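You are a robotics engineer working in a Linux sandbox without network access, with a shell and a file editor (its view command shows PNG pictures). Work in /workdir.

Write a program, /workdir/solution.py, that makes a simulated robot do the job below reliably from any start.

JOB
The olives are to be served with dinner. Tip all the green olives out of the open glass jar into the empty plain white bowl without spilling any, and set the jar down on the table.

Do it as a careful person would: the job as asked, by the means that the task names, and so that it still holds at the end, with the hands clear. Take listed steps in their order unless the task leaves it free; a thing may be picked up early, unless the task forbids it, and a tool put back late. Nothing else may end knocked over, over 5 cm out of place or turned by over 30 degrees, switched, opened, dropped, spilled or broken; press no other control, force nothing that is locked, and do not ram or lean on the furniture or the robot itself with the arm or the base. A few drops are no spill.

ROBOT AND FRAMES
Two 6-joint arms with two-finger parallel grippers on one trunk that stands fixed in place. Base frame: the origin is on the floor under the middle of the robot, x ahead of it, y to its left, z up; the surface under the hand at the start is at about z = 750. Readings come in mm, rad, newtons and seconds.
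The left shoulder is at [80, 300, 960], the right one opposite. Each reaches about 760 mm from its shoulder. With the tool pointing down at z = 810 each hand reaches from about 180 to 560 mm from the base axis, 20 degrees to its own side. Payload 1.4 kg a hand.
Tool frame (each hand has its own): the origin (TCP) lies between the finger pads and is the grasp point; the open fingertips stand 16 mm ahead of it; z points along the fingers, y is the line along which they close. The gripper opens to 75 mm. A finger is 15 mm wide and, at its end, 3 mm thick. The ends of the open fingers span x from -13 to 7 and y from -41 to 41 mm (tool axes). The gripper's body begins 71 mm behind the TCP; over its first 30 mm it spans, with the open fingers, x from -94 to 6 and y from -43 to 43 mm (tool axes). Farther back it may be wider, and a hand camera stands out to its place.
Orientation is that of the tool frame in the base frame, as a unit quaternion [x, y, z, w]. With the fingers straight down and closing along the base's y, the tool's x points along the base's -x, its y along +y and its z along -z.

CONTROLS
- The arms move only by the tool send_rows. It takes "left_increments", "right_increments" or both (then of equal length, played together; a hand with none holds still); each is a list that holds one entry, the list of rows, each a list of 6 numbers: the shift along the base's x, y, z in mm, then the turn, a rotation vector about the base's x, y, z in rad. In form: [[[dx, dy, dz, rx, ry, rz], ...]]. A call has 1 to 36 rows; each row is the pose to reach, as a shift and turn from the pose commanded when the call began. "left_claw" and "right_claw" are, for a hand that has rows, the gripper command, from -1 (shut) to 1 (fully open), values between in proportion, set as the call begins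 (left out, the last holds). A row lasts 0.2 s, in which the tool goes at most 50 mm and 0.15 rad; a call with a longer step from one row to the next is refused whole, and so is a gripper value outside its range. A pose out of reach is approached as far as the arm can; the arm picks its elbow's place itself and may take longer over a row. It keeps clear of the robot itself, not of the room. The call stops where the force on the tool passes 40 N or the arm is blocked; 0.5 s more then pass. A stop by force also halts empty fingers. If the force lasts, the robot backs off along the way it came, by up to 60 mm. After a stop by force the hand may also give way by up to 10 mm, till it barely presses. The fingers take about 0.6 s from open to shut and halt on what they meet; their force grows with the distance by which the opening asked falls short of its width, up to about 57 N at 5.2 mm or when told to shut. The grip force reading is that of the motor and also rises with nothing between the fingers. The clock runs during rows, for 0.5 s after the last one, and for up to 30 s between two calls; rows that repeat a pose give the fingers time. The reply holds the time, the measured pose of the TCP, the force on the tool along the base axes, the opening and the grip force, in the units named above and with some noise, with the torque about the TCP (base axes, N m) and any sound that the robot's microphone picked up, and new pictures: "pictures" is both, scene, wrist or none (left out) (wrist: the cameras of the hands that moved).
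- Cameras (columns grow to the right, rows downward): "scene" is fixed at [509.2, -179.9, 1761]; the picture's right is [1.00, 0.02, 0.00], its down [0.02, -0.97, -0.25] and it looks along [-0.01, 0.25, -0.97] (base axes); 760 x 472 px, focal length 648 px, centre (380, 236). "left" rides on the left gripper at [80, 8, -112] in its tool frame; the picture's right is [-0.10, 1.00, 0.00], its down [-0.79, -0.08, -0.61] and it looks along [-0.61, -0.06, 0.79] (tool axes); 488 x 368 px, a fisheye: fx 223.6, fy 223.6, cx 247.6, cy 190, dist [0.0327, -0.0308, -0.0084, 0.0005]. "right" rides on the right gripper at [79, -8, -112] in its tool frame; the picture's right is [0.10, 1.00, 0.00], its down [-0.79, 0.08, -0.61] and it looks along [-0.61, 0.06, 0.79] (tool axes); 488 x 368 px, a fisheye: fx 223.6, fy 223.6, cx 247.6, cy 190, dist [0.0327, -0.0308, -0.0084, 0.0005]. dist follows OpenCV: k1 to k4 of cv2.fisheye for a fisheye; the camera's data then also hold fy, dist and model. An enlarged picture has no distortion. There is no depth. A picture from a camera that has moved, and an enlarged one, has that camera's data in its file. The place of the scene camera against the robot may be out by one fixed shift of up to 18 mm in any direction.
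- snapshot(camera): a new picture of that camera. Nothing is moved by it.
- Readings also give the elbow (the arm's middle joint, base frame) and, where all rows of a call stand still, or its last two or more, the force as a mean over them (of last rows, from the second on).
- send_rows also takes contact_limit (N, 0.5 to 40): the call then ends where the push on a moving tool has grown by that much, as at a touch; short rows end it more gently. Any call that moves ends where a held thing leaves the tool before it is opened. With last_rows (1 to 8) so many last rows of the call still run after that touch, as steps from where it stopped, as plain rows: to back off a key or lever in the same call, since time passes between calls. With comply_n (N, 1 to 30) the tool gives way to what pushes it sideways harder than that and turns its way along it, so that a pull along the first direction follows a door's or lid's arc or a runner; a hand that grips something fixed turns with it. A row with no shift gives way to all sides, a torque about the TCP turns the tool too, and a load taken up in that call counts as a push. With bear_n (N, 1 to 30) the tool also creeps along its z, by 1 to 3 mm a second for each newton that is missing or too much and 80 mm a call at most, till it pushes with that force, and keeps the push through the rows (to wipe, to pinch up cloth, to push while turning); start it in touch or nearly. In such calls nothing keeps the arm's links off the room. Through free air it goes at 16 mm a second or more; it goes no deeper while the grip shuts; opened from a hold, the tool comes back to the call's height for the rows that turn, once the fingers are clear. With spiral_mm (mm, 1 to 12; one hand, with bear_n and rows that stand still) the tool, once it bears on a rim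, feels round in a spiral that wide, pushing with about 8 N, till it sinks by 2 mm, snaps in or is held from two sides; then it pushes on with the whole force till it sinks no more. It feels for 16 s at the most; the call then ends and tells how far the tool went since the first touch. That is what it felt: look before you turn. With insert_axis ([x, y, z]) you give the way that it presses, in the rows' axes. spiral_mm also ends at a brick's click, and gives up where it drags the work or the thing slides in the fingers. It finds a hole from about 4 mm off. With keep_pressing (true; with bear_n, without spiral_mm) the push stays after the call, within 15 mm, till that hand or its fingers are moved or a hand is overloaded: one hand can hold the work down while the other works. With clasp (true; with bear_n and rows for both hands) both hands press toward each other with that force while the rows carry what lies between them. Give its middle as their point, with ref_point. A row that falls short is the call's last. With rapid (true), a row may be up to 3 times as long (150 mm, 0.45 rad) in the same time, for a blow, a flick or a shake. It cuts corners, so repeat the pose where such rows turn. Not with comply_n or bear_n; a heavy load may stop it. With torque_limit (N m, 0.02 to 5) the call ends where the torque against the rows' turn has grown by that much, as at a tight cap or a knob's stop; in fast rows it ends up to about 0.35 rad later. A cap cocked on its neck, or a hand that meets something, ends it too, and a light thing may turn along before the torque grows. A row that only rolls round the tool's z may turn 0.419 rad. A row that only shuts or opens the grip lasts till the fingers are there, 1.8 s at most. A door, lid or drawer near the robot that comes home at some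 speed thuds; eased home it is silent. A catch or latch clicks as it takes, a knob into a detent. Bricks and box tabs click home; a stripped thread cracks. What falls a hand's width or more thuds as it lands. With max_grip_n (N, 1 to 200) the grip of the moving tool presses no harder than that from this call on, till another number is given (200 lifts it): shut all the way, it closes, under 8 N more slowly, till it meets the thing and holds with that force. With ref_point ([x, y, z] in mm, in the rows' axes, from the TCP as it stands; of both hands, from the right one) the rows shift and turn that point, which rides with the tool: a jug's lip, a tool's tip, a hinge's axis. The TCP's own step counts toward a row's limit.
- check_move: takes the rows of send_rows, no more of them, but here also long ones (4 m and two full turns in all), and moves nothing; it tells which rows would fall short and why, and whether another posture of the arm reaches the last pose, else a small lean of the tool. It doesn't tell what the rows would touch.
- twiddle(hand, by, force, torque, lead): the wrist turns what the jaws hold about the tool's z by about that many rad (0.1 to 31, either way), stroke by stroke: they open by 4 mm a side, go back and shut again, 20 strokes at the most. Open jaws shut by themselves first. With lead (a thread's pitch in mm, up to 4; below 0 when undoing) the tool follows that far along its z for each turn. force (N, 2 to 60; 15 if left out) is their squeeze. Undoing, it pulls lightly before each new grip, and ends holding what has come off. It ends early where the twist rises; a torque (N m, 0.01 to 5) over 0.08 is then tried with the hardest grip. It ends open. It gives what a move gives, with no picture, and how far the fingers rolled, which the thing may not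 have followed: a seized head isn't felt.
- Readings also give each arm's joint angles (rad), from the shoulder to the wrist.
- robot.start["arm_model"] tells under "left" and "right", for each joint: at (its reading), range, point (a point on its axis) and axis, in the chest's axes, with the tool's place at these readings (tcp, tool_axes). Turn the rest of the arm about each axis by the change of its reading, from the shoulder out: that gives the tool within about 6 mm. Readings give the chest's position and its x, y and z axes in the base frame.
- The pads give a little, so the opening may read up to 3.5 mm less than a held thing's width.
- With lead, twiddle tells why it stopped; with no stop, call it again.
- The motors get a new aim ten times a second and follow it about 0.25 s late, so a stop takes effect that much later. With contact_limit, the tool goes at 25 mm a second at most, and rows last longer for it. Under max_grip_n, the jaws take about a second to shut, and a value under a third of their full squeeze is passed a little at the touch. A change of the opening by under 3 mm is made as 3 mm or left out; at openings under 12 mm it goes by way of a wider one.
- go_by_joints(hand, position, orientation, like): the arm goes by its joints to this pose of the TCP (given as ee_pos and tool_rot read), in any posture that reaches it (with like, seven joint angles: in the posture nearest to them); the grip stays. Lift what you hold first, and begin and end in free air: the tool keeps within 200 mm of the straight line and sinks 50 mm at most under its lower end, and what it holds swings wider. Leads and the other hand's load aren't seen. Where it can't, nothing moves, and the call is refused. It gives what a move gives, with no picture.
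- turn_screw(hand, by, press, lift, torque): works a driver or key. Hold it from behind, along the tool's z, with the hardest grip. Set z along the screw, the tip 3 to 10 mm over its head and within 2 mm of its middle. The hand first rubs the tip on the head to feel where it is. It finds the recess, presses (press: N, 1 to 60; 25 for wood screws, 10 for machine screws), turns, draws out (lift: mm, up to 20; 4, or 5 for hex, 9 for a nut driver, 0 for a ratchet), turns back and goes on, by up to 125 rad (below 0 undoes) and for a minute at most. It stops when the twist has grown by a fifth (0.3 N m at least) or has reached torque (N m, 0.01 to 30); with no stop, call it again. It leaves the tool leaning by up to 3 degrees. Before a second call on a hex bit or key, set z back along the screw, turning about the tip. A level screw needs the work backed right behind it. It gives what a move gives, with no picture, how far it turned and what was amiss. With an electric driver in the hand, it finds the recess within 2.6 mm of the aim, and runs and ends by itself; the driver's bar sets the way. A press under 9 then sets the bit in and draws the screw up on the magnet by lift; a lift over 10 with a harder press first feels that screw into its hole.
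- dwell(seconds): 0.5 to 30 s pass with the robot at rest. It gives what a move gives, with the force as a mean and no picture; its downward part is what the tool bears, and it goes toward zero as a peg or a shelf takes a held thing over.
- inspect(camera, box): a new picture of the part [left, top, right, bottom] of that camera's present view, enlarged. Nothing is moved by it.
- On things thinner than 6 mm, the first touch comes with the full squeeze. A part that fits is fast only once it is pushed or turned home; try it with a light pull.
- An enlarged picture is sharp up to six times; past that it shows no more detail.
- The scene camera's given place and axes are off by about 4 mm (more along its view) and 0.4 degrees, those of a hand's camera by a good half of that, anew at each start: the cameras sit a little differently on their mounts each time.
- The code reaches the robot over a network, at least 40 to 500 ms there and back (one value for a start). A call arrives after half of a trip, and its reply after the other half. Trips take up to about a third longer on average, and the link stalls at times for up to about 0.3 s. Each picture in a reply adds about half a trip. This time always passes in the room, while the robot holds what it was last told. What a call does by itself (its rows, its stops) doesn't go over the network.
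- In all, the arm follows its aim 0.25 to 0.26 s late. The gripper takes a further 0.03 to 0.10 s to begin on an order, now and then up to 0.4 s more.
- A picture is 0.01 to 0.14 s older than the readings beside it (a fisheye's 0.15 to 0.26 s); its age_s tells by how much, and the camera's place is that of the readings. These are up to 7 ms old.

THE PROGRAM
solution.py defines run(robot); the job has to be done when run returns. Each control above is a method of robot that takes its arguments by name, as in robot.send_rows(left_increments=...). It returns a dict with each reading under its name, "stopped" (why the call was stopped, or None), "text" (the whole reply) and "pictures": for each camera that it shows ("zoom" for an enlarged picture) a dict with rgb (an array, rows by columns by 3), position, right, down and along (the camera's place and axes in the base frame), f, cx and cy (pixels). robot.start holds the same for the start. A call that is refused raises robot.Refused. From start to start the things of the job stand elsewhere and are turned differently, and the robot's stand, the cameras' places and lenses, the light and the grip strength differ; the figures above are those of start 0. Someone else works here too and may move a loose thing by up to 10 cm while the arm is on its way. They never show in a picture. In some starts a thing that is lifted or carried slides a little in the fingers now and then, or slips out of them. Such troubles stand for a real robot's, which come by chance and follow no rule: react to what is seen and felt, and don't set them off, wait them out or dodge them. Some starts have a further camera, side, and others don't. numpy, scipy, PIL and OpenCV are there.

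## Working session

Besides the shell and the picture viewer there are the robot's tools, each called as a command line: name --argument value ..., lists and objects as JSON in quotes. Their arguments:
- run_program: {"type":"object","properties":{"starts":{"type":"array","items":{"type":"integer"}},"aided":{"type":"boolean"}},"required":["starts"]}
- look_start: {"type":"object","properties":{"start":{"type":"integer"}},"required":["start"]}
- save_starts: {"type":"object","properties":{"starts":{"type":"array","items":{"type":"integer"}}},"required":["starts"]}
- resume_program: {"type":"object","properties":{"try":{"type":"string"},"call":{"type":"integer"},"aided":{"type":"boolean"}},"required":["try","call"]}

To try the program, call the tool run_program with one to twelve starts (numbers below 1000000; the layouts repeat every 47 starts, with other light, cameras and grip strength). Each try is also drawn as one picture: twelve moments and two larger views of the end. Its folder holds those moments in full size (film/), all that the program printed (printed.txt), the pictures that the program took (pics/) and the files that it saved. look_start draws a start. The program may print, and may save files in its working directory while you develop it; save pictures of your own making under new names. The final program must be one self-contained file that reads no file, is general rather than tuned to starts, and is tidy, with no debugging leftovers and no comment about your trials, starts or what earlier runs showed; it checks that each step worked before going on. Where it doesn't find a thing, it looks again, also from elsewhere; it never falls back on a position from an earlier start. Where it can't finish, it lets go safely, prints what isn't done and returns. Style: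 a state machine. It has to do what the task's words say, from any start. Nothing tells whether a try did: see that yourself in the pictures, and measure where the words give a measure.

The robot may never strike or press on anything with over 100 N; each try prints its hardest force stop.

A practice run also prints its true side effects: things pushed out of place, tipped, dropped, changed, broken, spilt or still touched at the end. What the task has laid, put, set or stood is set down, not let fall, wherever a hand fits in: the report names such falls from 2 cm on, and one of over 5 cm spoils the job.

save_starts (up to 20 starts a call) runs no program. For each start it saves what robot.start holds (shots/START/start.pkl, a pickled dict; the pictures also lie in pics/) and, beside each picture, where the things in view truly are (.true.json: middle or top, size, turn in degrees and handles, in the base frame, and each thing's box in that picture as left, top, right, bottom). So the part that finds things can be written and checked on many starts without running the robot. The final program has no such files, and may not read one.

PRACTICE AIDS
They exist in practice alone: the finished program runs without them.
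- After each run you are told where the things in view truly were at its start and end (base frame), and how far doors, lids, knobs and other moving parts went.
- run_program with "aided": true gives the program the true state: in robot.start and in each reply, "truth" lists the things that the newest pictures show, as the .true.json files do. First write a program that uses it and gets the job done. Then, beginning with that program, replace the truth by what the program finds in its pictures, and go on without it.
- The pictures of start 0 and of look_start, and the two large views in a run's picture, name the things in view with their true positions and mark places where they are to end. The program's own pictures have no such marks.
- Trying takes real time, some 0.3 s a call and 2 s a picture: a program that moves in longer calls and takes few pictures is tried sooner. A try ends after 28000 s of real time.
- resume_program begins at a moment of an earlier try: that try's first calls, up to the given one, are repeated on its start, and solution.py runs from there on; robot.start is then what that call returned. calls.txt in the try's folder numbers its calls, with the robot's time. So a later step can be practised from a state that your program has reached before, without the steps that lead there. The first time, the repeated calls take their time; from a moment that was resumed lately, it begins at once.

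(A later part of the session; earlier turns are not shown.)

run_program --starts '[1001,1002,1003]'

```text
start 1001: the program ran to its end; ended at 263 s after 137 calls; force stops 0; side effects: none; picture: runs/055_start1001/film.png
truly, at the start (base frame, mm): jar of green olives middle [524.0, 81.0, 816.0], turned -131.0 degrees; cereal bowl middle [500.0, -169.0, 784.0], turned 135.0 degrees; lid middle [550.0, 250.0, 757.0], turned -90.0 degrees; dinner fork middle [705.0, -383.0, 772.0], turned 19.0 degrees; piece of stuffing middle [763.0, -320.0, 769.0], turned -51.0 degrees; piece of stuffing middle [784.0, -327.0, 768.0], turned -90.0 degrees
truly, at the end (base frame, mm): jar of green olives middle [506.0, 34.0, 816.0], turned -134.0 degrees; cereal bowl middle [500.0, -169.0, 784.0], turned 135.0 degrees; lid middle [550.0, 250.0, 757.0], turned -90.0 degrees
Trouble in 'fetch': stopped in row 16 (left hand): the held thing left the tool; the commanded pose is now the measured one
Trouble in 'pour': stopped in row 5 (right hand): the held thing left the tool; the commanded pose is now the measured one
Trouble in 'fetch': stopped in row 14 (left hand): the held thing left the tool; the commanded pose is now the measured one
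Done: the olives are in the bowl and the jar stands on the table.

start 1002: the program ran to its end; ended at 192 s after 80 calls; force stops 0; side effects: none; picture: runs/055_start1002/film.png
truly, at the start (base frame, mm): jar of green olives middle [628.0, 61.0, 816.0], turned 130.0 degrees; cereal bowl middle [511.0, -141.0, 784.0], turned -128.0 degrees; lid middle [550.0, 200.0, 757.0], turned -90.0 degrees; dinner fork middle [705.0, -433.0, 772.0], turned 19.0 degrees; piece of stuffing middle [763.0, -370.0, 769.0], turned -51.0 degrees; piece of stuffing middle [784.0, -377.0, 768.0], turned -90.0 degrees
truly, at the end (base frame, mm): jar of green olives middle [471.0, 33.0, 816.0], turned 107.0 degrees; cereal bowl middle [511.0, -141.0, 784.0], turned -128.0 degrees; dinner fork middle [705.0, -433.0, 772.0], turned 19.0 degrees; lid middle [550.0, 200.0, 757.0], turned -90.0 degrees
truly, parts that move: tongs arm turns from 0 (shut) to 44 (open) degrees: -0 at the start, -0 to -0 on the way, -0 at the end
Done: the olives are in the bowl and the jar stands on the table.

start 1003: the program ran to its end; ended at 179 s after 89 calls; force stops 0; side effects: none; picture: runs/055_start1003/film.png
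truly, at the start (base frame, mm): jar of green olives middle [489.0, 103.0, 816.0], turned -138.0 degrees; cereal bowl middle [559.0, -152.0, 784.0], turned 78.0 degrees; lid middle [500.0, 250.0, 757.0], turned -90.0 degrees; dinner fork middle [655.0, -383.0, 772.0], turned 19.0 degrees; piece of stuffing middle [713.0, -320.0, 769.0], turned -51.0 degrees; piece of stuffing middle [734.0, -327.0, 768.0], turned -90.0 degrees; place mat middle [781.0, -326.0, 752.0], turned -90.0 degrees; dinner plate middle [790.0, -334.0, 765.0], turned -90.0 degrees; stuffed squash middle [803.0, -289.0, 783.0]
truly, at the end (base frame, mm): jar of green olives middle [493.0, 22.0, 816.0], turned -139.0 degrees; cereal bowl middle [559.0, -152.0, 784.0], turned 78.0 degrees; lid middle [500.0, 250.0, 757.0], turned -90.0 degrees; dinner fork middle [655.0, -383.0, 772.0], turned 19.0 degrees
truly, parts that move: tongs arm turns from 0 (shut) to 44 (open) degrees: -0 at the start, -0 to -0 on the way, -0 at the end
Done: the olives are in the bowl and the jar stands on the table.
```

```bash
cd /workdir && cat src/10_head.py src/50_arm.py
```

```text
"""Tips the olives from their jar into the white bowl and sets the jar down.

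The jar is wider than the gripper, so it is held by its neck. It only runs empty when nearly upside down, which the
wrist allows if it takes the jar sideways with the camera on top. That grip has a short reach, so a jar that stands
far off is first fetched nearer with the camera below. Lengths are in mm, angles in rad, forces in N.
"""
from collections import Counter, namedtuple

import cv2
import numpy as np
from scipy.optimize import minimize
from scipy.spatial.transform import Rotation

UP = np.array([0.0, 0.0, 1.0])
DEGREE = np.pi / 180
TABLE, TABLE_EDGE = 750.0, 400.0  # its height, and how far ahead it begins at most
JAR_HEIGHT, JAR_RADIUS, MOUTH_RADIUS = 133.0, 42.0, 30.3
BOWL_HEIGHT, BOWL_RADIUS = 68.0, 74.5
LID_HEIGHT, LID_RADIUS = 14.0, 36.0


# ---------------------------------------------------------------- geometry

def unit(v):
    v = np.asarray(v, float)
    return v / (np.linalg.norm(v, axis=-1, keepdims=True) + 1e-12)


def turn(vector):
    return Rotation.from_rotvec(vector).as_matrix()


def turn_about(axis, angle):
    """Rotation about x, y or z (axis 0, 1 or 2)."""
    i, j = (axis + 1) % 3, (axis + 2) % 3
    R = np.eye(3)
    R[i, i] = R[j, j] = np.cos(angle)
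    R[j, i] = np.sin(angle)
    R[i, j] = -R[j, i]
    return R


def turn_between(a, b):
    a, b = unit(a), unit(b)
    cross = np.cross(a, b)
    return turn(unit(cross) * np.arctan2(np.linalg.norm(cross), a @ b))


def angle_between(a, b):
    return np.arccos(np.clip(unit(a) @ unit(b), -1, 1))


def at_height(place, z):
    return np.array([place[0], place[1], z], float)


def apart(a, b):
    """Distance as seen from above."""
    return np.linalg.norm(np.asarray(a)[..., :2] - np.asarray(b)[..., :2], axis=-1)


def arc(angles, first, second):
    return np.outer(np.cos(angles), first) + np.outer(np.sin(angles), second)


def spokes(count, axis=UP):
    """Unit vectors spread evenly round an axis."""
    first = unit(np.cross(np.eye(3)[np.argmin(np.abs(axis))], axis))
    return arc(np.arange(count) * 2 * np.pi / count, first, np.cross(axis, first))


def disc(radius, count):
    """Points spread evenly over a level disc."""
    k = np.arange(count) + 0.5
    return radius * np.sqrt(k / count)[:, None] * np.column_stack([np.cos(2.4 * k), np.sin(2.4 * k), 0 * k])


def lattice(*axes):
    return np.stack(np.meshgrid(*axes, indexing="ij"), -1).reshape(-1, len(axes)).astype(float)


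def ramp(value, zero, one):
    return np.clip((value - zero) / (one - zero), 0, 1)


def climb(score, size, step=1.0):
    """The local maximum of score nearest to zero, and its value."""
    simplex = np.vstack([np.zeros(size), step * np.eye(size)])
    best = minimize(lambda x: -score(x), simplex[0], method="Nelder-Mead",
                    options={"initial_simplex": simplex, "xatol": 0.05, "fatol": 1e-4, "maxfev": 80 * size})
    return best.x, -best.fun


# ---------------------------------------------------------------- the arm

# For each joint the axis it turns about and the link that follows it.
LINKS = ((2, (20, 0, 0)), (1, (0, 0, 264)), (1, (245, 0, 60)), (1, (74, 0, 0)), (2, (0, 0, 0)), (0, (166.3, 0, -44)))
TOOL_AXES = np.array([[0.0, 0, 1], [0, 1, 0], [-1, 0, 0]])
UPPER_ARM, FOREARM, STRETCH = 264.0, np.hypot(245, 60), 505.0
WRIST_LIMITS = np.array([1.525, 1.525, 1.91])
STIFFNESS = 1000 * np.array([80, 80, 80, 12.5, 10, 10])
PLAY = np.array([4.5, 12, 8, 9, 7, 7]) / 1000
# A posture gives the arm's heading, the reach of its wrist, the height of the TCP and the wrist's three angles.
HEADING, REACH, HEIGHT, NOD, SWING, ROLL = range(6)


def chain(start, links, angles):
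    """The tool's place and axes, and the place and axis of each joint."""
    place, R, places, hinges = np.array(start, float), np.eye(3), [], []
    for (axis, link), angle in zip(links, angles):
        places.append(place)
        hinges.append(R[:, axis])
        R = R @ turn_about(axis, angle)
        place = place + R @ link
    return place, R @ TOOL_AXES, np.array(places), np.array(hinges)


def wrist_pose(wrist):
    return chain((0, 0, 0), LINKS[3:], wrist)[:2]


def changed(posture, index, value):
    posture = np.array(posture, float)
    posture[index] = value
    return posture


def raised(posture, by):
    return changed(posture, HEIGHT, posture[HEIGHT] + by)


class Arm:
    def __init__(self, base):
        self.base = np.array(base, float)

    def frames(self, joints):
        return chain(self.base, LINKS, joints)

    def pose(self, posture):
        return self.frames(self.joints(posture))[:2]

    def wrist_height(self, posture):
        return posture[HEIGHT] - wrist_pose(posture[NOD:])[0][2] - self.base[2]

    def longest_reach(self, posture):
        return 20 + np.sqrt(max(STRETCH ** 2 - self.wrist_height(posture) ** 2, 0))

    def within(self, posture, shortest=0, longest=np.inf):
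        """The posture, drawn in to what the arm can reach."""
        return changed(posture, REACH, min(max(posture[REACH], shortest), longest, self.longest_reach(posture)))

    def joints(self, posture):
        out, up = posture[REACH] - 20, self.wrist_height(posture)
        bend = np.arccos(np.clip((out ** 2 + up ** 2 - UPPER_ARM ** 2 - FOREARM ** 2)
                                 / (2 * UPPER_ARM * FOREARM), -0.9, 0.96))
        shoulder = np.arctan2(out, up) - np.arctan2(FOREARM * np.sin(bend), UPPER_ARM + FOREARM * np.cos(bend))
        elbow = bend - np.arctan2(245, 60)
        return np.array([posture[HEADING], shoulder, elbow, posture[NOD] - shoulder - elbow, *posture[SWING:]])

    def posture(self, joints):
        place, _, places, _ = self.frames(joints)
        return np.array([joints[0], apart(places[3], self.base), place[2], np.sum(joints[1:4]), *joints[4:]])

    def placing(self, point, target, wrist):
        """The posture with these wrist angles that brings a point, given in the tool's axes, to the target."""
        place, axes = wrist_pose(wrist)
        ahead, aside, up = place + axes @ point
        x, y = target[:2] - self.base[:2]
        lead = np.arcsin(np.clip(aside / np.hypot(x, y), -1, 1))
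        return np.array([np.arctan2(y, x) - lead, np.hypot(x, y) * np.cos(lead) - ahead,
                         target[2] - up + place[2], *wrist])

    def sag(self, joints, point):
        """How far each joint gives under one newton that hangs at a point in the tool's axes."""
        place, axes, places, hinges = self.frames(joints)
        return np.cross(hinges, place + axes @ point - places)[:, 2] / STIFFNESS

    def reaches(self, posture, spare=0.0):
        return (200 < posture[REACH] <= self.longest_reach(posture) - spare
                and abs(self.joints(posture)[3]) <= WRIST_LIMITS[0] - 0.08)


class Halted(Exception):
    """A move ended early, or the jar left the fingers."""


class Hand:
    """Moves one arm, aiming ahead by what its soft joints lose to the load and to friction."""

    def __init__(self, robot, side):
        self.robot, self.side, self.reply = robot, side, robot.start
        shoulder = at_height(robot.start["arm_model"][side]["point"][0], 0)
        self.arm = Arm(robot.start["chest position"] + shoulder)
        self.outward = np.sign(shoulder[1])
        self.rest = np.array([self.outward * 35 * DEGREE, 380, TABLE + 260, 90 * DEGREE, 0, 0])
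        self.aim, self.aim_known = self.joints(), False
        self.start_pose, self.start_view = self.pose(), View(robot.start["pictures"][side])
        self.camera_error = np.zeros(3)
        self.load, self.load_point = 0.0, np.zeros(3)

    def pose(self):
        return (np.array(self.reply[self.side + "_ee_pos"], float),
                Rotation.from_quat(self.reply[self.side + "_tool_rot"]).as_matrix())

    def joints(self):
        q, sign = self.reply[self.side + "_joint angles"], self.outward
        return np.array([-sign * q[0], q[1], q[3] - np.pi / 2, q[4], sign * (q[5] - np.pi / 2), -sign * q[6]])

    def posture(self):
        return self.arm.posture(self.joints())

    def gap(self):
        return self.reply[self.side + "_finger_gap"]

    def holds(self):
        return 57 < self.gap() < 73 and self.reply[self.side + "_gripper_force"] > 10

    def in_tool(self, sighting):
        place, axes = self.pose()
        return Sighting(sighting.quality, (sighting.place - place) @ axes, sighting.axis @ axes)

    def in_base(self, sighting):
        place, axes = self.pose()
        return Sighting(sighting.quality, place + axes @ sighting.place, axes @ sighting.axis)

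    def look(self, centre=None, radius=0.0):
        """A picture from the hand's camera, enlarged to a ball round the centre if one is given."""
        place, axes = self.pose()
        if centre is None:
            view = View(self.robot.snapshot(camera=self.side)["pictures"][self.side])
        else:
            centre = self.start_pose[0] + self.start_pose[1] @ ((centre - place) @ axes)
            pixels = self.start_view.project(centre + radius * spokes(16, unit(centre - self.start_view.place)))
            size, middle = np.array(self.start_view.rgb.shape[1::-1]), self.start_view.centre
            pixels = np.clip(pixels, middle - 0.97 * self.start_view.focal, middle + 0.97 * self.start_view.focal)
            low = np.clip(pixels.min(axis=0), 0, size - 60)
            box = np.r_[low, np.clip(pixels.max(axis=0), low + 60, size)].astype(int).tolist()
            view = View(self.robot.inspect(camera=self.side, box=box)["pictures"]["zoom"])
        view.place = view.place - axes @ self.camera_error
        return view

    def row(self, first, second):
        (place, axes), (to_place, to_axes) = self.arm.frames(first)[:2], self.arm.frames(second)[:2]
        return np.r_[to_place - place, Rotation.from_matrix(to_axes @ axes.T).as_rotvec()]

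    def send(self, aims, claw=None, rapid=False):
        """Plays joint aims as rows, splitting steps and calls that are too long."""
        steps = [self.aim]
        for aim in aims:
            aim = np.r_[aim[:3], np.clip(aim[3:], -WRIST_LIMITS, WRIST_LIMITS)]
            row = self.row(steps[-1], aim) / (3 if rapid else 1)
            count = int(max(np.linalg.norm(row[:3]) / 48, np.linalg.norm(row[3:]) / 0.144)) + 1
            steps.extend(np.linspace(steps[-1], aim, count + 1)[1:])
        orders = {} if claw is None else {self.side + "_claw": claw}
        for first in range(1, len(steps), 36):
            part = steps[first:first + 36]
            orders[self.side + "_increments"] = [[self.row(self.aim, aim).tolist() for aim in part]]
            self.reply = self.robot.send_rows(rapid=rapid, **orders)
            self.aim = part[-1]
            if self.reply["stopped"]:
                self.load *= self.holds()
                self.aim = self.joints() + self.load * self.arm.sag(self.joints(), self.load_point)
                self.aim_known = False
                raise Halted(self.reply["stopped"])

    def path(self, postures, speed, spin, shed):
        """The joint angles and the load shed so far for each row through the postures, easing in and out."""
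        corners = [np.r_[self.posture(), 0], *np.column_stack([postures, np.broadcast_to(shed, len(postures))])]
        fine = np.vstack([corners[:1]] + [np.linspace(a, b, 9)[1:] for a, b in zip(corners, corners[1:])])
        places, axes = zip(*(self.arm.pose(point[:-1]) for point in fine))
        turns = Rotation.from_matrix(np.array(axes))
        speed, spin = (np.repeat(np.broadcast_to(limit, len(postures)), 8) for limit in (speed, spin))
        rows = np.r_[0, np.cumsum(1e-6 + np.maximum(np.linalg.norm(np.diff(places, axis=0), axis=1) / speed,
                                                    (turns[1:] * turns[:-1].inv()).magnitude() / spin))]
        k = np.arange(1, int(rows[-1]) + 4)
        done = np.cumsum(np.minimum(3, np.minimum(k, k[::-1])))
        points = np.column_stack([np.interp(rows[-1] * done / done[-1], rows, column) for column in fine.T])
        return [(self.arm.joints(point[:-1]), point[-1]) for point in points]

    def move(self, *postures, speed=30.0, spin=0.11, load=None, shed=0.0, insist=False):
        """Goes through the postures, after gently taking up or giving off a load if one is named.

        Speed and spin count per row. They, and the load shed on the way, may be given for each posture.
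        """
        arm, joints = self.arm, self.joints()
        sag = arm.sag(joints, self.load_point)
        slack = self.aim - joints - self.load * sag
        slack = np.clip(slack, -PLAY * (2.5 if insist else 1), PLAY * (2.5 if insist else 1))
        low, high = np.minimum(slack, -PLAY), np.maximum(slack, PLAY)
        load = self.load if load is None else load
        aims = [joints + slack + sag * part for part in np.linspace(self.load, load, int(abs(load - self.load)))]
        for after, lost in self.path(postures, speed, spin, shed):
            slack = np.clip(slack + PLAY * (after - joints) / 0.0015, low, high)
            joints, sag, self.load = after, arm.sag(after, self.load_point), load - lost
            aims.append(joints + slack + self.load * sag)
        # At rest friction may carry a part of the load, which keeps the tool near its command.
        resting = joints + self.load * sag - 0.5 * PLAY * np.tanh(sag * STIFFNESS / 30) if load else aims[-1]
        self.send(aims + [aims[-1], resting], rapid=bool(np.max(spin) > 0.15))
        if load:
            if not self.holds():
                self.load = 0.0
                raise Halted("the jar left the fingers")
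            sinking = STIFFNESS * arm.sag(joints, np.zeros(3)) @ sag
            self.load = np.clip(self.load + (postures[-1][HEIGHT] - self.pose()[0][2]) / sinking, 1.0, 10.0)

    def settle(self, posture, tolerance, tries=3, speed=10.0):
        """Goes to a posture and corrects till the readings agree; tells by how much they still miss it."""
        for attempt in range(tries):
            self.move(posture, speed=speed, insist=attempt > 0)
            miss = np.abs(self.arm.pose(posture)[0] - self.pose()[0]).max()
            if miss < tolerance:
                break
        return miss

    def nudge(self, shift):
        """Shifts the tool a little without the shoulder and the elbow, which stick and then jump."""
        joints = self.joints()
        place, _, places, hinges = self.arm.frames(joints)
        levers = np.cross(hinges, place - places).T * [1, 0, 0, 1, 1, 0]
        change = levers.T @ np.linalg.solve(levers @ levers.T + 40 ** 2 * np.eye(3), shift)
        self.move(self.arm.posture(joints + change), insist=True)

    def fingers(self, claw):
        self.send([self.aim] * 5, claw)

    def aloft(self, posture, height=260):
        return self.arm.within(changed(posture, HEIGHT, TABLE + height))

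    def park(self):
        if np.linalg.norm(self.arm.pose(self.rest)[0] - self.pose()[0]) > 35:
            self.move(self.aloft(self.posture()), self.rest)
        if not self.aim_known:
            # At first and after a halt the commanded pose is only known roughly; an absolute move fixes it.
            place, axes = self.arm.frames(self.aim)[:2]
            self.reply = self.robot.go_by_joints(hand=self.side, position=place.tolist(),
                                                 orientation=Rotation.from_matrix(axes).as_quat().tolist())
            self.aim_known = True
```

View /workdir/runs/055_start1001/film.png

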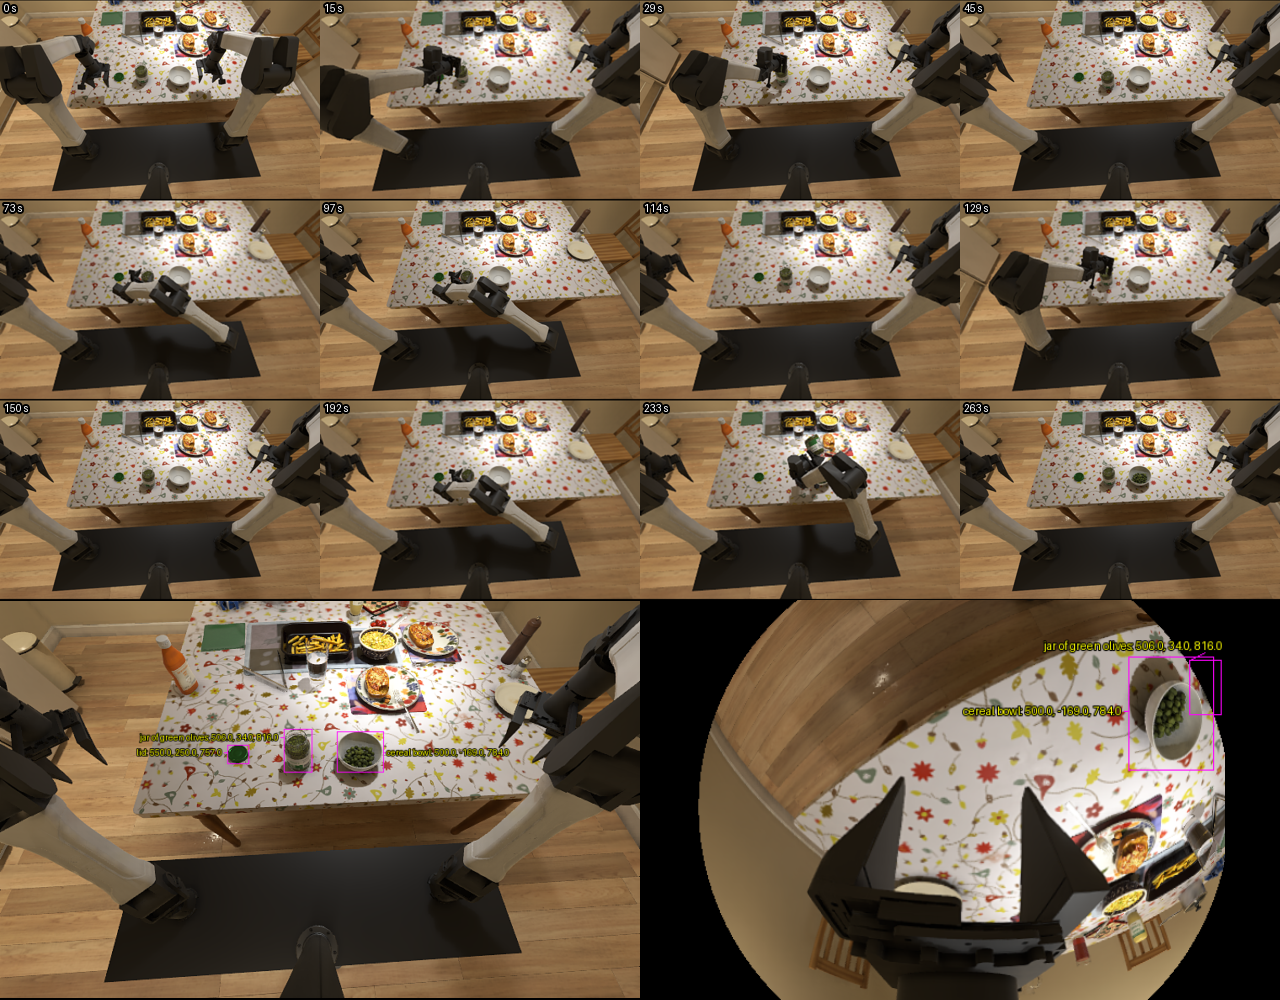

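```bash
cd /workdir && cat src/60_plan.py; cat runs/055_start1001/calls.txt | head -150 | cut -c1-150 | awk 'NR%1==0' | grep -n -i -E 'stop|left the' 
```

```text
# ---------------------------------------------------------------- grips, pouring postures and free spots

JAR_WEIGHT, EMPTY_WEIGHT = 6.5, 4.9
JAR_CENTRE = 68.0   # how far the jar's centre of mass lies below its mouth
NECK_GAP = 65.2     # the most that the gripper reads across the neck
SEATED_GAP = 63.5   # and across its narrow parts
THROW = 47.0        # how far the olives fly on from the lip
UNREAD_SAG = np.array([1.5, -4.0, -5.0])  # how far the tilted jar pulls the hand off its readings: out, left, up
POUR_START, RESTING_TILT, EMPTY_TILT, POUR_END = DEGREE * np.array([102, 125, 145, 162])
CAMERA_CORNERS = np.array([(105, 25, -123), (105, -25, -123)], float)
# The sweep from the table to the bowl: shares of the turn and of the way, the mouth's height over the rim, the spin.
SWEEP = ((0.15, 0.0, 122, 0.36), (0.35, 0.1, 157, 0.36), (0.55, 0.42, 149, 0.36), (0.75, 0.78, 116, 0.36),
         (0.9, 0.96, 91, 0.28))
HEADROOM = 45.0  # how much higher the jar goes back, since the arm dips as it draws in

# The wrist's swing and its first and last nod in degrees. The straighter the wrist, the more the jar drags it down.
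Style = namedtuple("Style", "swing nods penalty")
POURING_STYLES = (Style(-78, (0, -5), 0), Style(-80, (20, 10), 1), Style(-83, (40, 30), 3), Style(-68, (0, -10), 2),
                  Style(-58, (0, -10), 7), Style(-48, (0, -8), 13), Style(-35, (0, -6), 20), Style(-15, (0, -5), 27),
                  Style(15, (0, -5), 34))
OUT_OF_REACH = 80
# The wrist's angles, which of them may adapt to the jar's lean, how the jar lies in the tool's axes and how exactly.
Grip = namedtuple("Grip", "wrist free jar tolerance")


def make_grip(wrist, free, point, below_mouth, tolerance):
    wrist = DEGREE * np.array(wrist, float)
    axis = unit(UP @ wrist_pose(wrist)[1] * [1, 0, 1])
    return Grip(wrist, np.array(free), Sighting(1.0, point + below_mouth * axis, axis), np.array(tolerance))


POURING_GRIP = make_grip((84, -75, -96), (0, 1, 1), (-10.5, 0, 10.5), 13.0, (1.5, 2.5, 2.2))
FETCHING_GRIPS = [make_grip((pitch, 0, 0), (1, 0, 1), (7, 0, -5), 16.0, (2, 3, 5)) for pitch in (30, 25, 20, 15, 10)]


def holding(arm, grip, held, jar):
    """The posture in which the jar, lying in the tool's axes as held, has the given mouth and axis."""
    posture = arm.placing(held.place, jar.place, grip.wrist)
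    for _ in range(3):
        _, axes, _, hinges = arm.frames(arm.joints(posture))
        axis = axes @ held.axis
        change = np.linalg.lstsq(np.cross(hinges[3:], axis).T * grip.free, jar.axis - axis, rcond=1e-3)[0]
        posture = arm.placing(held.place, jar.place, np.clip(posture[NOD:] + change, 0.1 - WRIST_LIMITS, np.inf))
    return posture


def can_grip(arm, grip, foot, spare):
    posture = arm.placing(grip.jar.place, at_height(foot, TABLE + JAR_HEIGHT + 5), grip.wrist)
    return arm.reaches(posture, spare) and arm.reaches(raised(posture, 30))


def pouring(arm, held, rim, style, tilt):
    """The posture that tilts the jar over the bowl, whose axis is given relative to the arm's heading.

    The tool rolls while level, so that the jar's weight cannot pivot it between the pads.
    """
    nod, swing = DEGREE * np.interp(tilt / DEGREE, (100, 150), style.nods), DEGREE * style.swing
    rolls = np.linspace(-106, 46, 39) * DEGREE
    tilts = np.array([angle_between(wrist_pose((nod, swing, roll))[1] @ held.axis, rim.axis) for roll in rolls])
    rising = slice(np.argmin(tilts), np.argmax(tilts) + 1)
    wrist = nod, swing, np.interp(tilt, tilts[rising], rolls[rising])
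    up = rim.axis @ wrist_pose(wrist)[1]
    flow = unit(held.axis - held.axis @ up * up)
    lead = min(-MOUTH_RADIUS * np.cos(tilt) - THROW * np.sin(tilt), 4)
    height = np.interp(tilt / DEGREE, (90, 110, 135), (80, 70, 58))
    posture = arm.placing(held.place - lead * flow, rim.place + height * UP, wrist)
    camera_clear = rim.place[2] - BOWL_HEIGHT + 16 - np.min(CAMERA_CORNERS @ up)
    return changed(posture, HEIGHT, max(posture[HEIGHT], camera_clear))


def choose_style(arm, bowl):
    """The best style for pouring into this bowl, with a penalty that grows where the arm falls short."""
    rim = Sighting(1.0, bowl + BOWL_HEIGHT * UP)

    def rated(style):
        postures = [pouring(arm, POURING_GRIP.jar, rim, style, tilt) for tilt in (POUR_START, POUR_END)]
        if not all(arm.reaches(arm.within(posture, longest=posture[REACH] - 20)) for posture in postures):
            return style._replace(penalty=np.inf)
        short = max(posture[REACH] - arm.longest_reach(posture) for posture in postures)
        return style._replace(penalty=style.penalty + max(short + 10, 0))
    return min(map(rated, POURING_STYLES), key=lambda style: style.penalty)


def sweep_between(arm, held, rim_height, upright, tilted):
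    """Postures that lift and tilt the jar at once, so that its mouth is over the bowl by the time it is level."""
    first, last = (place + axes @ held.place for place, axes in map(arm.pose, (upright, tilted)))
    return [arm.within(arm.placing(held.place, at_height(first + moved * (last - first), rim_height + height),
                                   upright[NOD:] + (tilted - upright)[NOD:] * turned ** np.array([1, 4, 1])))
            for turned, moved, height, _ in SWEEP]


def distance_to_line(point, starts, ends):
    way = (ends - starts)[..., :2]
    along = np.sum((point - starts)[..., :2] * way, axis=-1) / (np.sum(way ** 2, axis=-1) + 1e-9)
    return apart(point, starts[..., :2] + np.clip(along, 0, 1)[..., None] * way)


def room_for_hand(arm, grip, feet, bowl):
    """How far the bowl is from the hand that holds a jar at each of the feet, and from the jar as it is tilted."""
    outward = unit((feet - arm.base) * [1, 1, 0])
    left = np.cross(UP, outward)
    back = left - 0.35 * outward if grip is POURING_GRIP else -outward
    room = distance_to_line(bowl, feet + 70 * back, feet + 200 * back) - 58
    if grip is POURING_GRIP:
        room = np.minimum(room, distance_to_line(bowl, feet, feet + 55 * outward + 25 * left) - JAR_RADIUS)
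    return room - BOWL_RADIUS


def free_spot(arm, jar, bowl, lid):
    """A spot near the jar with room all round, where this arm can take it with the pouring grip, and its cost."""
    spots = TABLE_PLACES[(TABLE_PLACES[:, 0] >= TABLE_EDGE + 45) & (np.abs(TABLE_PLACES[:, 1]) <= 320)]
    spots = spots[np.abs(apart(spots, arm.base) - 480) <= 55]
    room = room_for_hand(arm, POURING_GRIP, spots, bowl)
    if lid is not None:
        room = np.minimum(room, distance_to_line(lid, 0.4 * jar + 0.6 * spots, spots) - LID_RADIUS - JAR_RADIUS)
    crossing = np.maximum(BOWL_RADIUS + JAR_RADIUS - distance_to_line(bowl, jar, spots), 0)
    cost = (8 * np.maximum(60 - room, 0) + 6 * crossing + 3 * np.maximum(TABLE_EDGE + 75 - spots[:, 0], 0)
            + apart(spots, jar) + np.abs(apart(spots, arm.base) - 495))
    return spots[np.argmin(cost)], cost.min()


def spot_by_bowl(arm, jar, bowl, lid):
    """Where to start tilting, so that the jar does not travel far while it is high and aslant."""
    spot, _ = free_spot(arm, bowl + 130 * unit(jar - bowl), bowl, lid)
    return spot if apart(spot, bowl) < apart(jar, bowl) - 25 else jar


def way_along_table(start, end, bowl, lid):
    """Places that lead the upright jar round the bowl, and how high it must be held on the way."""
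    places = np.linspace(start, end, 6)
    near = np.maximum(BOWL_RADIUS + JAR_RADIUS + 40 - apart(places[1:-1], bowl), 0)
    places[1:-1] += near[:, None] * unit(places[1:-1] - bowl)

    def passes(thing, radius):
        return thing is not None and distance_to_line(thing, places[:-1], places[1:]).min() < radius + JAR_RADIUS + 20
    return places[1:], 22 + max(LID_HEIGHT * passes(lid, LID_RADIUS), BOWL_HEIGHT * passes(bowl, BOWL_RADIUS))
```

run_program --starts '[1004,1005,1006,1007,1008,1009,1010,1011,1012,1013,1014,1015]'

```text
start 1004: the program ran to its end; ended at 141 s after 70 calls; force stops 0; side effects: none; picture: runs/056_start1004/film.png
truly, at the start (base frame, mm): jar of green olives middle [712.0, 118.0, 816.0], turned 151.0 degrees; cereal bowl middle [607.0, -143.0, 784.0], turned -102.0 degrees; lid middle [550.0, 300.0, 757.0], turned -90.0 degrees; dinner fork middle [705.0, -333.0, 772.0], turned 19.0 degrees; piece of stuffing middle [763.0, -270.0, 769.0], turned -51.0 degrees; piece of stuffing middle [784.0, -277.0, 768.0], turned -90.0 degrees
truly, at the end (base frame, mm): jar of green olives middle [481.0, -24.0, 816.0], turned 131.0 degrees; cereal bowl middle [607.0, -143.0, 784.0], turned -102.0 degrees; lid middle [550.0, 300.0, 757.0], turned -90.0 degrees
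truly, parts that move: tongs arm turns from 0 (shut) to 44 (open) degrees: -0 at the start, -0 to -0 on the way, -0 at the end
Done: the olives are in the bowl and the jar stands on the table.

start 1005: the program ran to its end; ended at 129 s after 50 calls; force stops 0; side effects: none; picture: runs/056_start1005/film.png
truly, at the start (base frame, mm): jar of green olives middle [596.0, 125.0, 816.0], turned 74.0 degrees; cereal bowl middle [419.0, -86.0, 784.0], turned -166.0 degrees; lid middle [500.0, 250.0, 757.0], turned -90.0 degrees; dinner fork middle [655.0, -383.0, 772.0], turned 19.0 degrees; piece of stuffing middle [713.0, -320.0, 769.0], turned -51.0 degrees; piece of stuffing middle [734.0, -327.0, 768.0], turned -90.0 degrees; place mat middle [781.0, -326.0, 752.0], turned -90.0 degrees; dinner plate middle [790.0, -334.0, 765.0], turned -90.0 degrees; stuffed squash middle [803.0, -289.0, 783.0]
truly, at the end (base frame, mm): jar of green olives middle [501.0, 69.0, 816.0], turned 70.0 degrees; cereal bowl middle [419.0, -86.0, 784.0], turned -167.0 degrees; lid middle [500.0, 250.0, 757.0], turned -90.0 degrees; dinner fork middle [655.0, -383.0, 772.0], turned 19.0 degrees
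truly, parts that move: burger sauce bottle flip lid turns from 0 (shut) to 150 (open) degrees: -0 at the start, -0 to -0 on the way, -0 at the end; tongs arm turns from 0 (shut) to 44 (open) degrees: -0 at the start, -0 to -0 on the way, -0 at the end
Done: the olives are in the bowl and the jar stands on the table.

start 1006: the program ran to its end; ended at 285 s after 150 calls; force stops 0; side effects: none; picture: runs/056_start1006/film.png
truly, at the start (base frame, mm): jar of green olives middle [708.0, 153.0, 816.0], turned -91.0 degrees; cereal bowl middle [660.0, -115.0, 784.0], turned 78.0 degrees; lid middle [550.0, 200.0, 757.0], turned -90.0 degrees; dinner fork middle [705.0, -433.0, 772.0], turned 19.0 degrees; piece of stuffing middle [763.0, -370.0, 769.0], turned -51.0 degrees; piece of stuffing middle [784.0, -377.0, 768.0], turned -90.0 degrees
truly, at the end (base frame, mm): jar of green olives middle [470.0, -17.0, 816.0], turned -106.0 degrees; cereal bowl middle [660.0, -115.0, 784.0], turned 78.0 degrees; lid middle [550.0, 200.0, 757.0], turned -90.0 degrees; dinner fork middle [705.0, -433.0, 772.0], turned 19.0 degrees
truly, parts that move: burger sauce bottle flip lid turns from 0 (shut) to 150 (open) degrees: -0 at the start, -0 to -0 on the way, -0 at the end; tongs arm turns from 0 (shut) to 44 (open) degrees: -0 at the start, -0 to -0 on the way, -0 at the end
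Trouble in 'fetch': stopped in row 12 (left hand): the held thing left the tool; the commanded pose is now the measured one
Trouble in 'fetch': stopped in row 12 (left hand): the held thing left the tool; the commanded pose is now the measured one
Done: the olives are in the bowl and the jar stands on the table.

start 1007: the program ran to its end; ended at 170 s after 69 calls; force stops 0; side effects: none; picture: runs/056_start1007/film.png
truly, at the start (base frame, mm): jar of green olives middle [684.0, 143.0, 816.0], turned 129.0 degrees; cereal bowl middle [589.0, -110.0, 784.0], turned -105.0 degrees; lid middle [550.0, 300.0, 757.0], turned -90.0 degrees; dinner fork middle [705.0, -333.0, 772.0], turned 19.0 degrees; piece of stuffing middle [763.0, -270.0, 769.0], turned -51.0 degrees; piece of stuffing middle [784.0, -277.0, 768.0], turned -90.0 degrees
truly, at the end (base frame, mm): jar of green olives middle [491.0, 24.0, 816.0], turned 104.0 degrees; cereal bowl middle [589.0, -110.0, 784.0], turned -105.0 degrees; lid middle [550.0, 300.0, 757.0], turned -90.0 degrees
truly, parts that move: tongs arm turns from 0 (shut) to 44 (open) degrees: -0 at the start, -0 to -0 on the way, -0 at the end
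Done: the olives are in the bowl and the jar stands on the table.

start 1008: the program ran to its end; ended at 227 s after 93 calls; force stops 0; side effects: none; picture: runs/056_start1008/film.png
truly, at the start (base frame, mm): jar of green olives middle [701.0, 189.0, 816.0], turned 114.0 degrees; cereal bowl middle [634.0, -25.0, 784.0], turned 108.0 degrees; lid middle [550.0, 300.0, 757.0], turned -90.0 degrees; dinner fork middle [705.0, -333.0, 772.0], turned 19.0 degrees; piece of stuffing middle [763.0, -270.0, 769.0], turned -51.0 degrees; piece of stuffing middle [784.0, -277.0, 768.0], turned -90.0 degrees
truly, at the end (base frame, mm): jar of green olives middle [488.0, 45.0, 816.0], turned 107.0 degrees; cereal bowl middle [634.0, -25.0, 784.0], turned 108.0 degrees; lid middle [550.0, 300.0, 757.0], turned -90.0 degrees
truly, parts that move: tongs arm turns from 0 (shut) to 44 (open) degrees: -0 at the start, -0 to -0 on the way, -0 at the end; burger sauce bottle flip lid turns from 0 (shut) to 150 (open) degrees: -0 at the start, -0 to -0 on the way, -0 at the end
Done: the olives are in the bowl and the jar stands on the table.

start 1009: the program ran to its end; ended at 329 s after 130 calls; force stops 0; side effects: none; picture: runs/056_start1009/film.png
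truly, at the start (base frame, mm): jar of green olives middle [715.0, 105.0, 816.0], turned -57.0 degrees; cereal bowl middle [514.0, -111.0, 784.0], turned -108.0 degrees; lid middle [550.0, 250.0, 757.0], turned -90.0 degrees; dinner fork middle [705.0, -383.0, 772.0], turned 19.0 degrees; piece of stuffing middle [763.0, -320.0, 769.0], turned -51.0 degrees; piece of stuffing middle [784.0, -327.0, 768.0], turned -90.0 degrees
truly, at the end (base frame, mm): jar of green olives middle [447.0, 56.0, 816.0], turned -70.0 degrees; cereal bowl middle [514.0, -111.0, 784.0], turned -108.0 degrees; lid middle [550.0, 250.0, 757.0], turned -90.0 degrees
truly, parts that move: tongs arm turns from 0 (shut) to 44 (open) degrees: -0 at the start, -0 to -0 on the way, -0 at the end; burger sauce bottle flip lid turns from 0 (shut) to 150 (open) degrees: -0 at the start, -0 to -0 on the way, -0 at the end
The jar is not where it was; looking again.
The jar is not where it was; looking again.
Trouble in 'lift': stopped in row 11 (right hand): the held thing left the tool; the commanded pose is now the measured one
Done: the olives are in the bowl and the jar stands on the table.

start 1010: the program ran to its end; ended at 236 s after 100 calls; force stops 0; side effects: none; picture: runs/056_start1010/film.png
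truly, at the start (base frame, mm): jar of green olives middle [542.0, 20.0, 816.0], turned -65.0 degrees; cereal bowl middle [526.0, -160.0, 784.0], turned 118.0 degrees; lid middle [500.0, 250.0, 757.0], turned -90.0 degrees; dinner fork middle [655.0, -383.0, 772.0], turned 19.0 degrees; piece of stuffing middle [713.0, -320.0, 769.0], turned -51.0 degrees; piece of stuffing middle [734.0, -327.0, 768.0], turned -90.0 degrees; place mat middle [781.0, -326.0, 752.0], turned -90.0 degrees; dinner plate middle [790.0, -334.0, 765.0], turned -90.0 degrees; stuffed squash middle [803.0, -289.0, 783.0]
truly, at the end (base frame, mm): jar of green olives middle [488.0, 18.0, 816.0], turned -76.0 degrees; cereal bowl middle [526.0, -160.0, 784.0], turned 118.0 degrees; lid middle [500.0, 250.0, 757.0], turned -90.0 degrees; dinner fork middle [655.0, -383.0, 772.0], turned 19.0 degrees
truly, parts that move: tongs arm turns from 0 (shut) to 44 (open) degrees: -0 at the start, -0 to -0 on the way, -0 at the end
Done: the olives are in the bowl and the jar stands on the table.

start 1011: the program ran to its end; ended at 9 s after 9 calls; force stops 0; side effects: none; picture: runs/056_start1011/film.png
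truly, at the start (base frame, mm): jar of green olives middle [762.0, 128.0, 816.0], turned -15.0 degrees; cereal bowl middle [607.0, -170.0, 784.0], turned 63.0 degrees; lid middle [600.0, 250.0, 757.0], turned -90.0 degrees; dinner fork middle [755.0, -383.0, 772.0], turned 19.0 degrees; piece of stuffing middle [813.0, -320.0, 769.0], turned -51.0 degrees
truly, at the end (base frame, mm): jar of green olives middle [762.0, 128.0, 816.0], turned -15.0 degrees; cereal bowl middle [607.0, -170.0, 784.0], turned 63.0 degrees; lid middle [600.0, 250.0, 757.0], turned -90.0 degrees
The jar is out of reach.
Not done: the olives are not all known to be in the bowl.

start 1012: the program ran to its end; ended at 245 s after 111 calls; force stops 0; side effects: none; picture: runs/056_start1012/film.png
truly, at the start (base frame, mm): jar of green olives middle [556.0, 157.0, 816.0], turned -166.0 degrees; cereal bowl middle [595.0, -48.0, 784.0], turned -128.0 degrees; lid middle [600.0, 300.0, 757.0], turned -90.0 degrees; dinner fork middle [755.0, -333.0, 772.0], turned 19.0 degrees; piece of stuffing middle [813.0, -270.0, 769.0], turned -51.0 degrees
truly, at the end (base frame, mm): jar of green olives middle [473.0, 65.0, 816.0], turned 168.0 degrees; cereal bowl middle [595.0, -48.0, 784.0], turned -128.0 degrees; lid middle [600.0, 300.0, 757.0], turned -90.0 degrees
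Done: the olives are in the bowl and the jar stands on the table.

start 1013: the program ran to its end; ended at 206 s after 89 calls; force stops 0; side effects: none; picture: runs/056_start1013/film.png
truly, at the start (base frame, mm): jar of green olives middle [595.0, 22.0, 816.0], turned 12.0 degrees; cereal bowl middle [567.0, -279.0, 784.0], turned 178.0 degrees; lid middle [550.0, 200.0, 757.0], turned -90.0 degrees; dinner fork middle [705.0, -433.0, 772.0], turned 19.0 degrees; piece of stuffing middle [763.0, -370.0, 769.0], turned -51.0 degrees; piece of stuffing middle [784.0, -377.0, 768.0], turned -90.0 degrees
truly, at the end (base frame, mm): jar of green olives middle [509.0, -115.0, 816.0], turned 2.0 degrees; cereal bowl middle [567.0, -279.0, 784.0], turned 178.0 degrees; dinner fork middle [705.0, -433.0, 772.0], turned 19.0 degrees; lid middle [550.0, 200.0, 757.0], turned -90.0 degrees
truly, parts that move: tongs arm turns from 0 (shut) to 44 (open) degrees: -0 at the start, -0 to -0 on the way, -0 at the end
Done: the olives are in the bowl and the jar stands on the table.

start 1014: the program ran to its end; ended at 182 s after 79 calls; force stops 0; side effects: none; picture: runs/056_start1014/film.png
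truly, at the start (base frame, mm): jar of green olives middle [685.0, 198.0, 816.0], turned -130.0 degrees; cereal bowl middle [591.0, 0.0, 784.0], turned 97.0 degrees; lid middle [550.0, 250.0, 757.0], turned -90.0 degrees; dinner fork middle [705.0, -383.0, 772.0], turned 19.0 degrees; piece of stuffing middle [763.0, -320.0, 769.0], turned -51.0 degrees; piece of stuffing middle [784.0, -327.0, 768.0], turned -90.0 degrees
truly, at the end (base frame, mm): jar of green olives middle [462.0, 73.0, 816.0], turned -158.0 degrees; cereal bowl middle [591.0, 0.0, 784.0], turned 97.0 degrees; lid middle [550.0, 250.0, 757.0], turned -90.0 degrees
truly, parts that move: burger sauce bottle flip lid turns from 0 (shut) to 150 (open) degrees: -0 at the start, -0 to -0 on the way, -0 at the end; tongs arm turns from 0 (shut) to 44 (open) degrees: -0 at the start, -0 to -0 on the way, -0 at the end
Done: the olives are in the bowl and the jar stands on the table.

start 1015: the program ran to its end; ended at 144 s after 74 calls; force stops 0; side effects: none; picture: runs/056_start1015/film.png
truly, at the start (base frame, mm): jar of green olives middle [615.0, 122.0, 816.0], turned 91.0 degrees; cereal bowl middle [617.0, -50.0, 784.0], turned -117.0 degrees; lid middle [550.0, 250.0, 757.0], turned -90.0 degrees; dinner fork middle [705.0, -383.0, 772.0], turned 19.0 degrees; piece of stuffing middle [763.0, -320.0, 769.0], turned -51.0 degrees; piece of stuffing middle [784.0, -327.0, 768.0], turned -90.0 degrees
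truly, at the end (base frame, mm): jar of green olives middle [476.0, 52.0, 816.0], turned 77.0 degrees; cereal bowl middle [617.0, -50.0, 784.0], turned -117.0 degrees; lid middle [550.0, 250.0, 757.0], turned -90.0 degrees
truly, parts that move: tongs arm turns from 0 (shut) to 44 (open) degrees: -0 at the start, -0 to -0 on the way, -0 at the end
Done: the olives are in the bowl and the jar stands on the table.
```

```bash
cd /workdir && python3 dev/endv.py 056; cat dev/endv.py; ls runs/056_start1011 runs/056_start1011/pics; cat runs/056_start1011/calls.txt | cut -c1-200; ls shots | wc -l
```

```text
# endv.py RUN : the bowl and the jar in each try's last scene picture
import sys; sys.path.insert(0,'/workdir/dev')
from common import *
ims=[]
for d in sorted(sum((glob.glob(f'/workdir/runs/{r}_start*') for r in sys.argv[1:]),[])):
    f=sorted(glob.glob(d+'/pics/*scene.png'))[-1];c=pic(f[:-4])
    u=project(c,np.array([580,-50,780])).astype(int)
    im=cv2.resize(np.pad(c['rgb'],((200,200),(200,200),(0,0)))[u[1]+25:u[1]+375,u[0]+25:u[0]+375],(490,490),interpolation=cv2.INTER_CUBIC)
    cv2.putText(im,d.split('/')[-1],(4,20),0,0.7,(255,0,255),2);ims.append(im)
sheet(ims,4,'/workdir/view/a.png')
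runs/056_start1011:
calls.txt
film
film.png
pics
printed.txt
solution.py

runs/056_start1011/pics:
000_left.json
000_left.png
000_right.json
000_right.png
000_scene.json
000_scene.png
000_side.json
000_side.png
001_zoom.json
001_zoom.png
004_zoom.json
004_zoom.png
008_scene.json
008_scene.png
009_scene.json
009_scene.png
010_side.json
010_side.png
1 0.1 s inspect
2 3.7 s send_rows
3 4.5 s go_by_joints
4 4.5 s inspect
5 8.2 s send_rows
6 8.9 s go_by_joints
7 9.0 s snapshot
8 9.3 s snapshot
9 9.3 s snapshot
60
```

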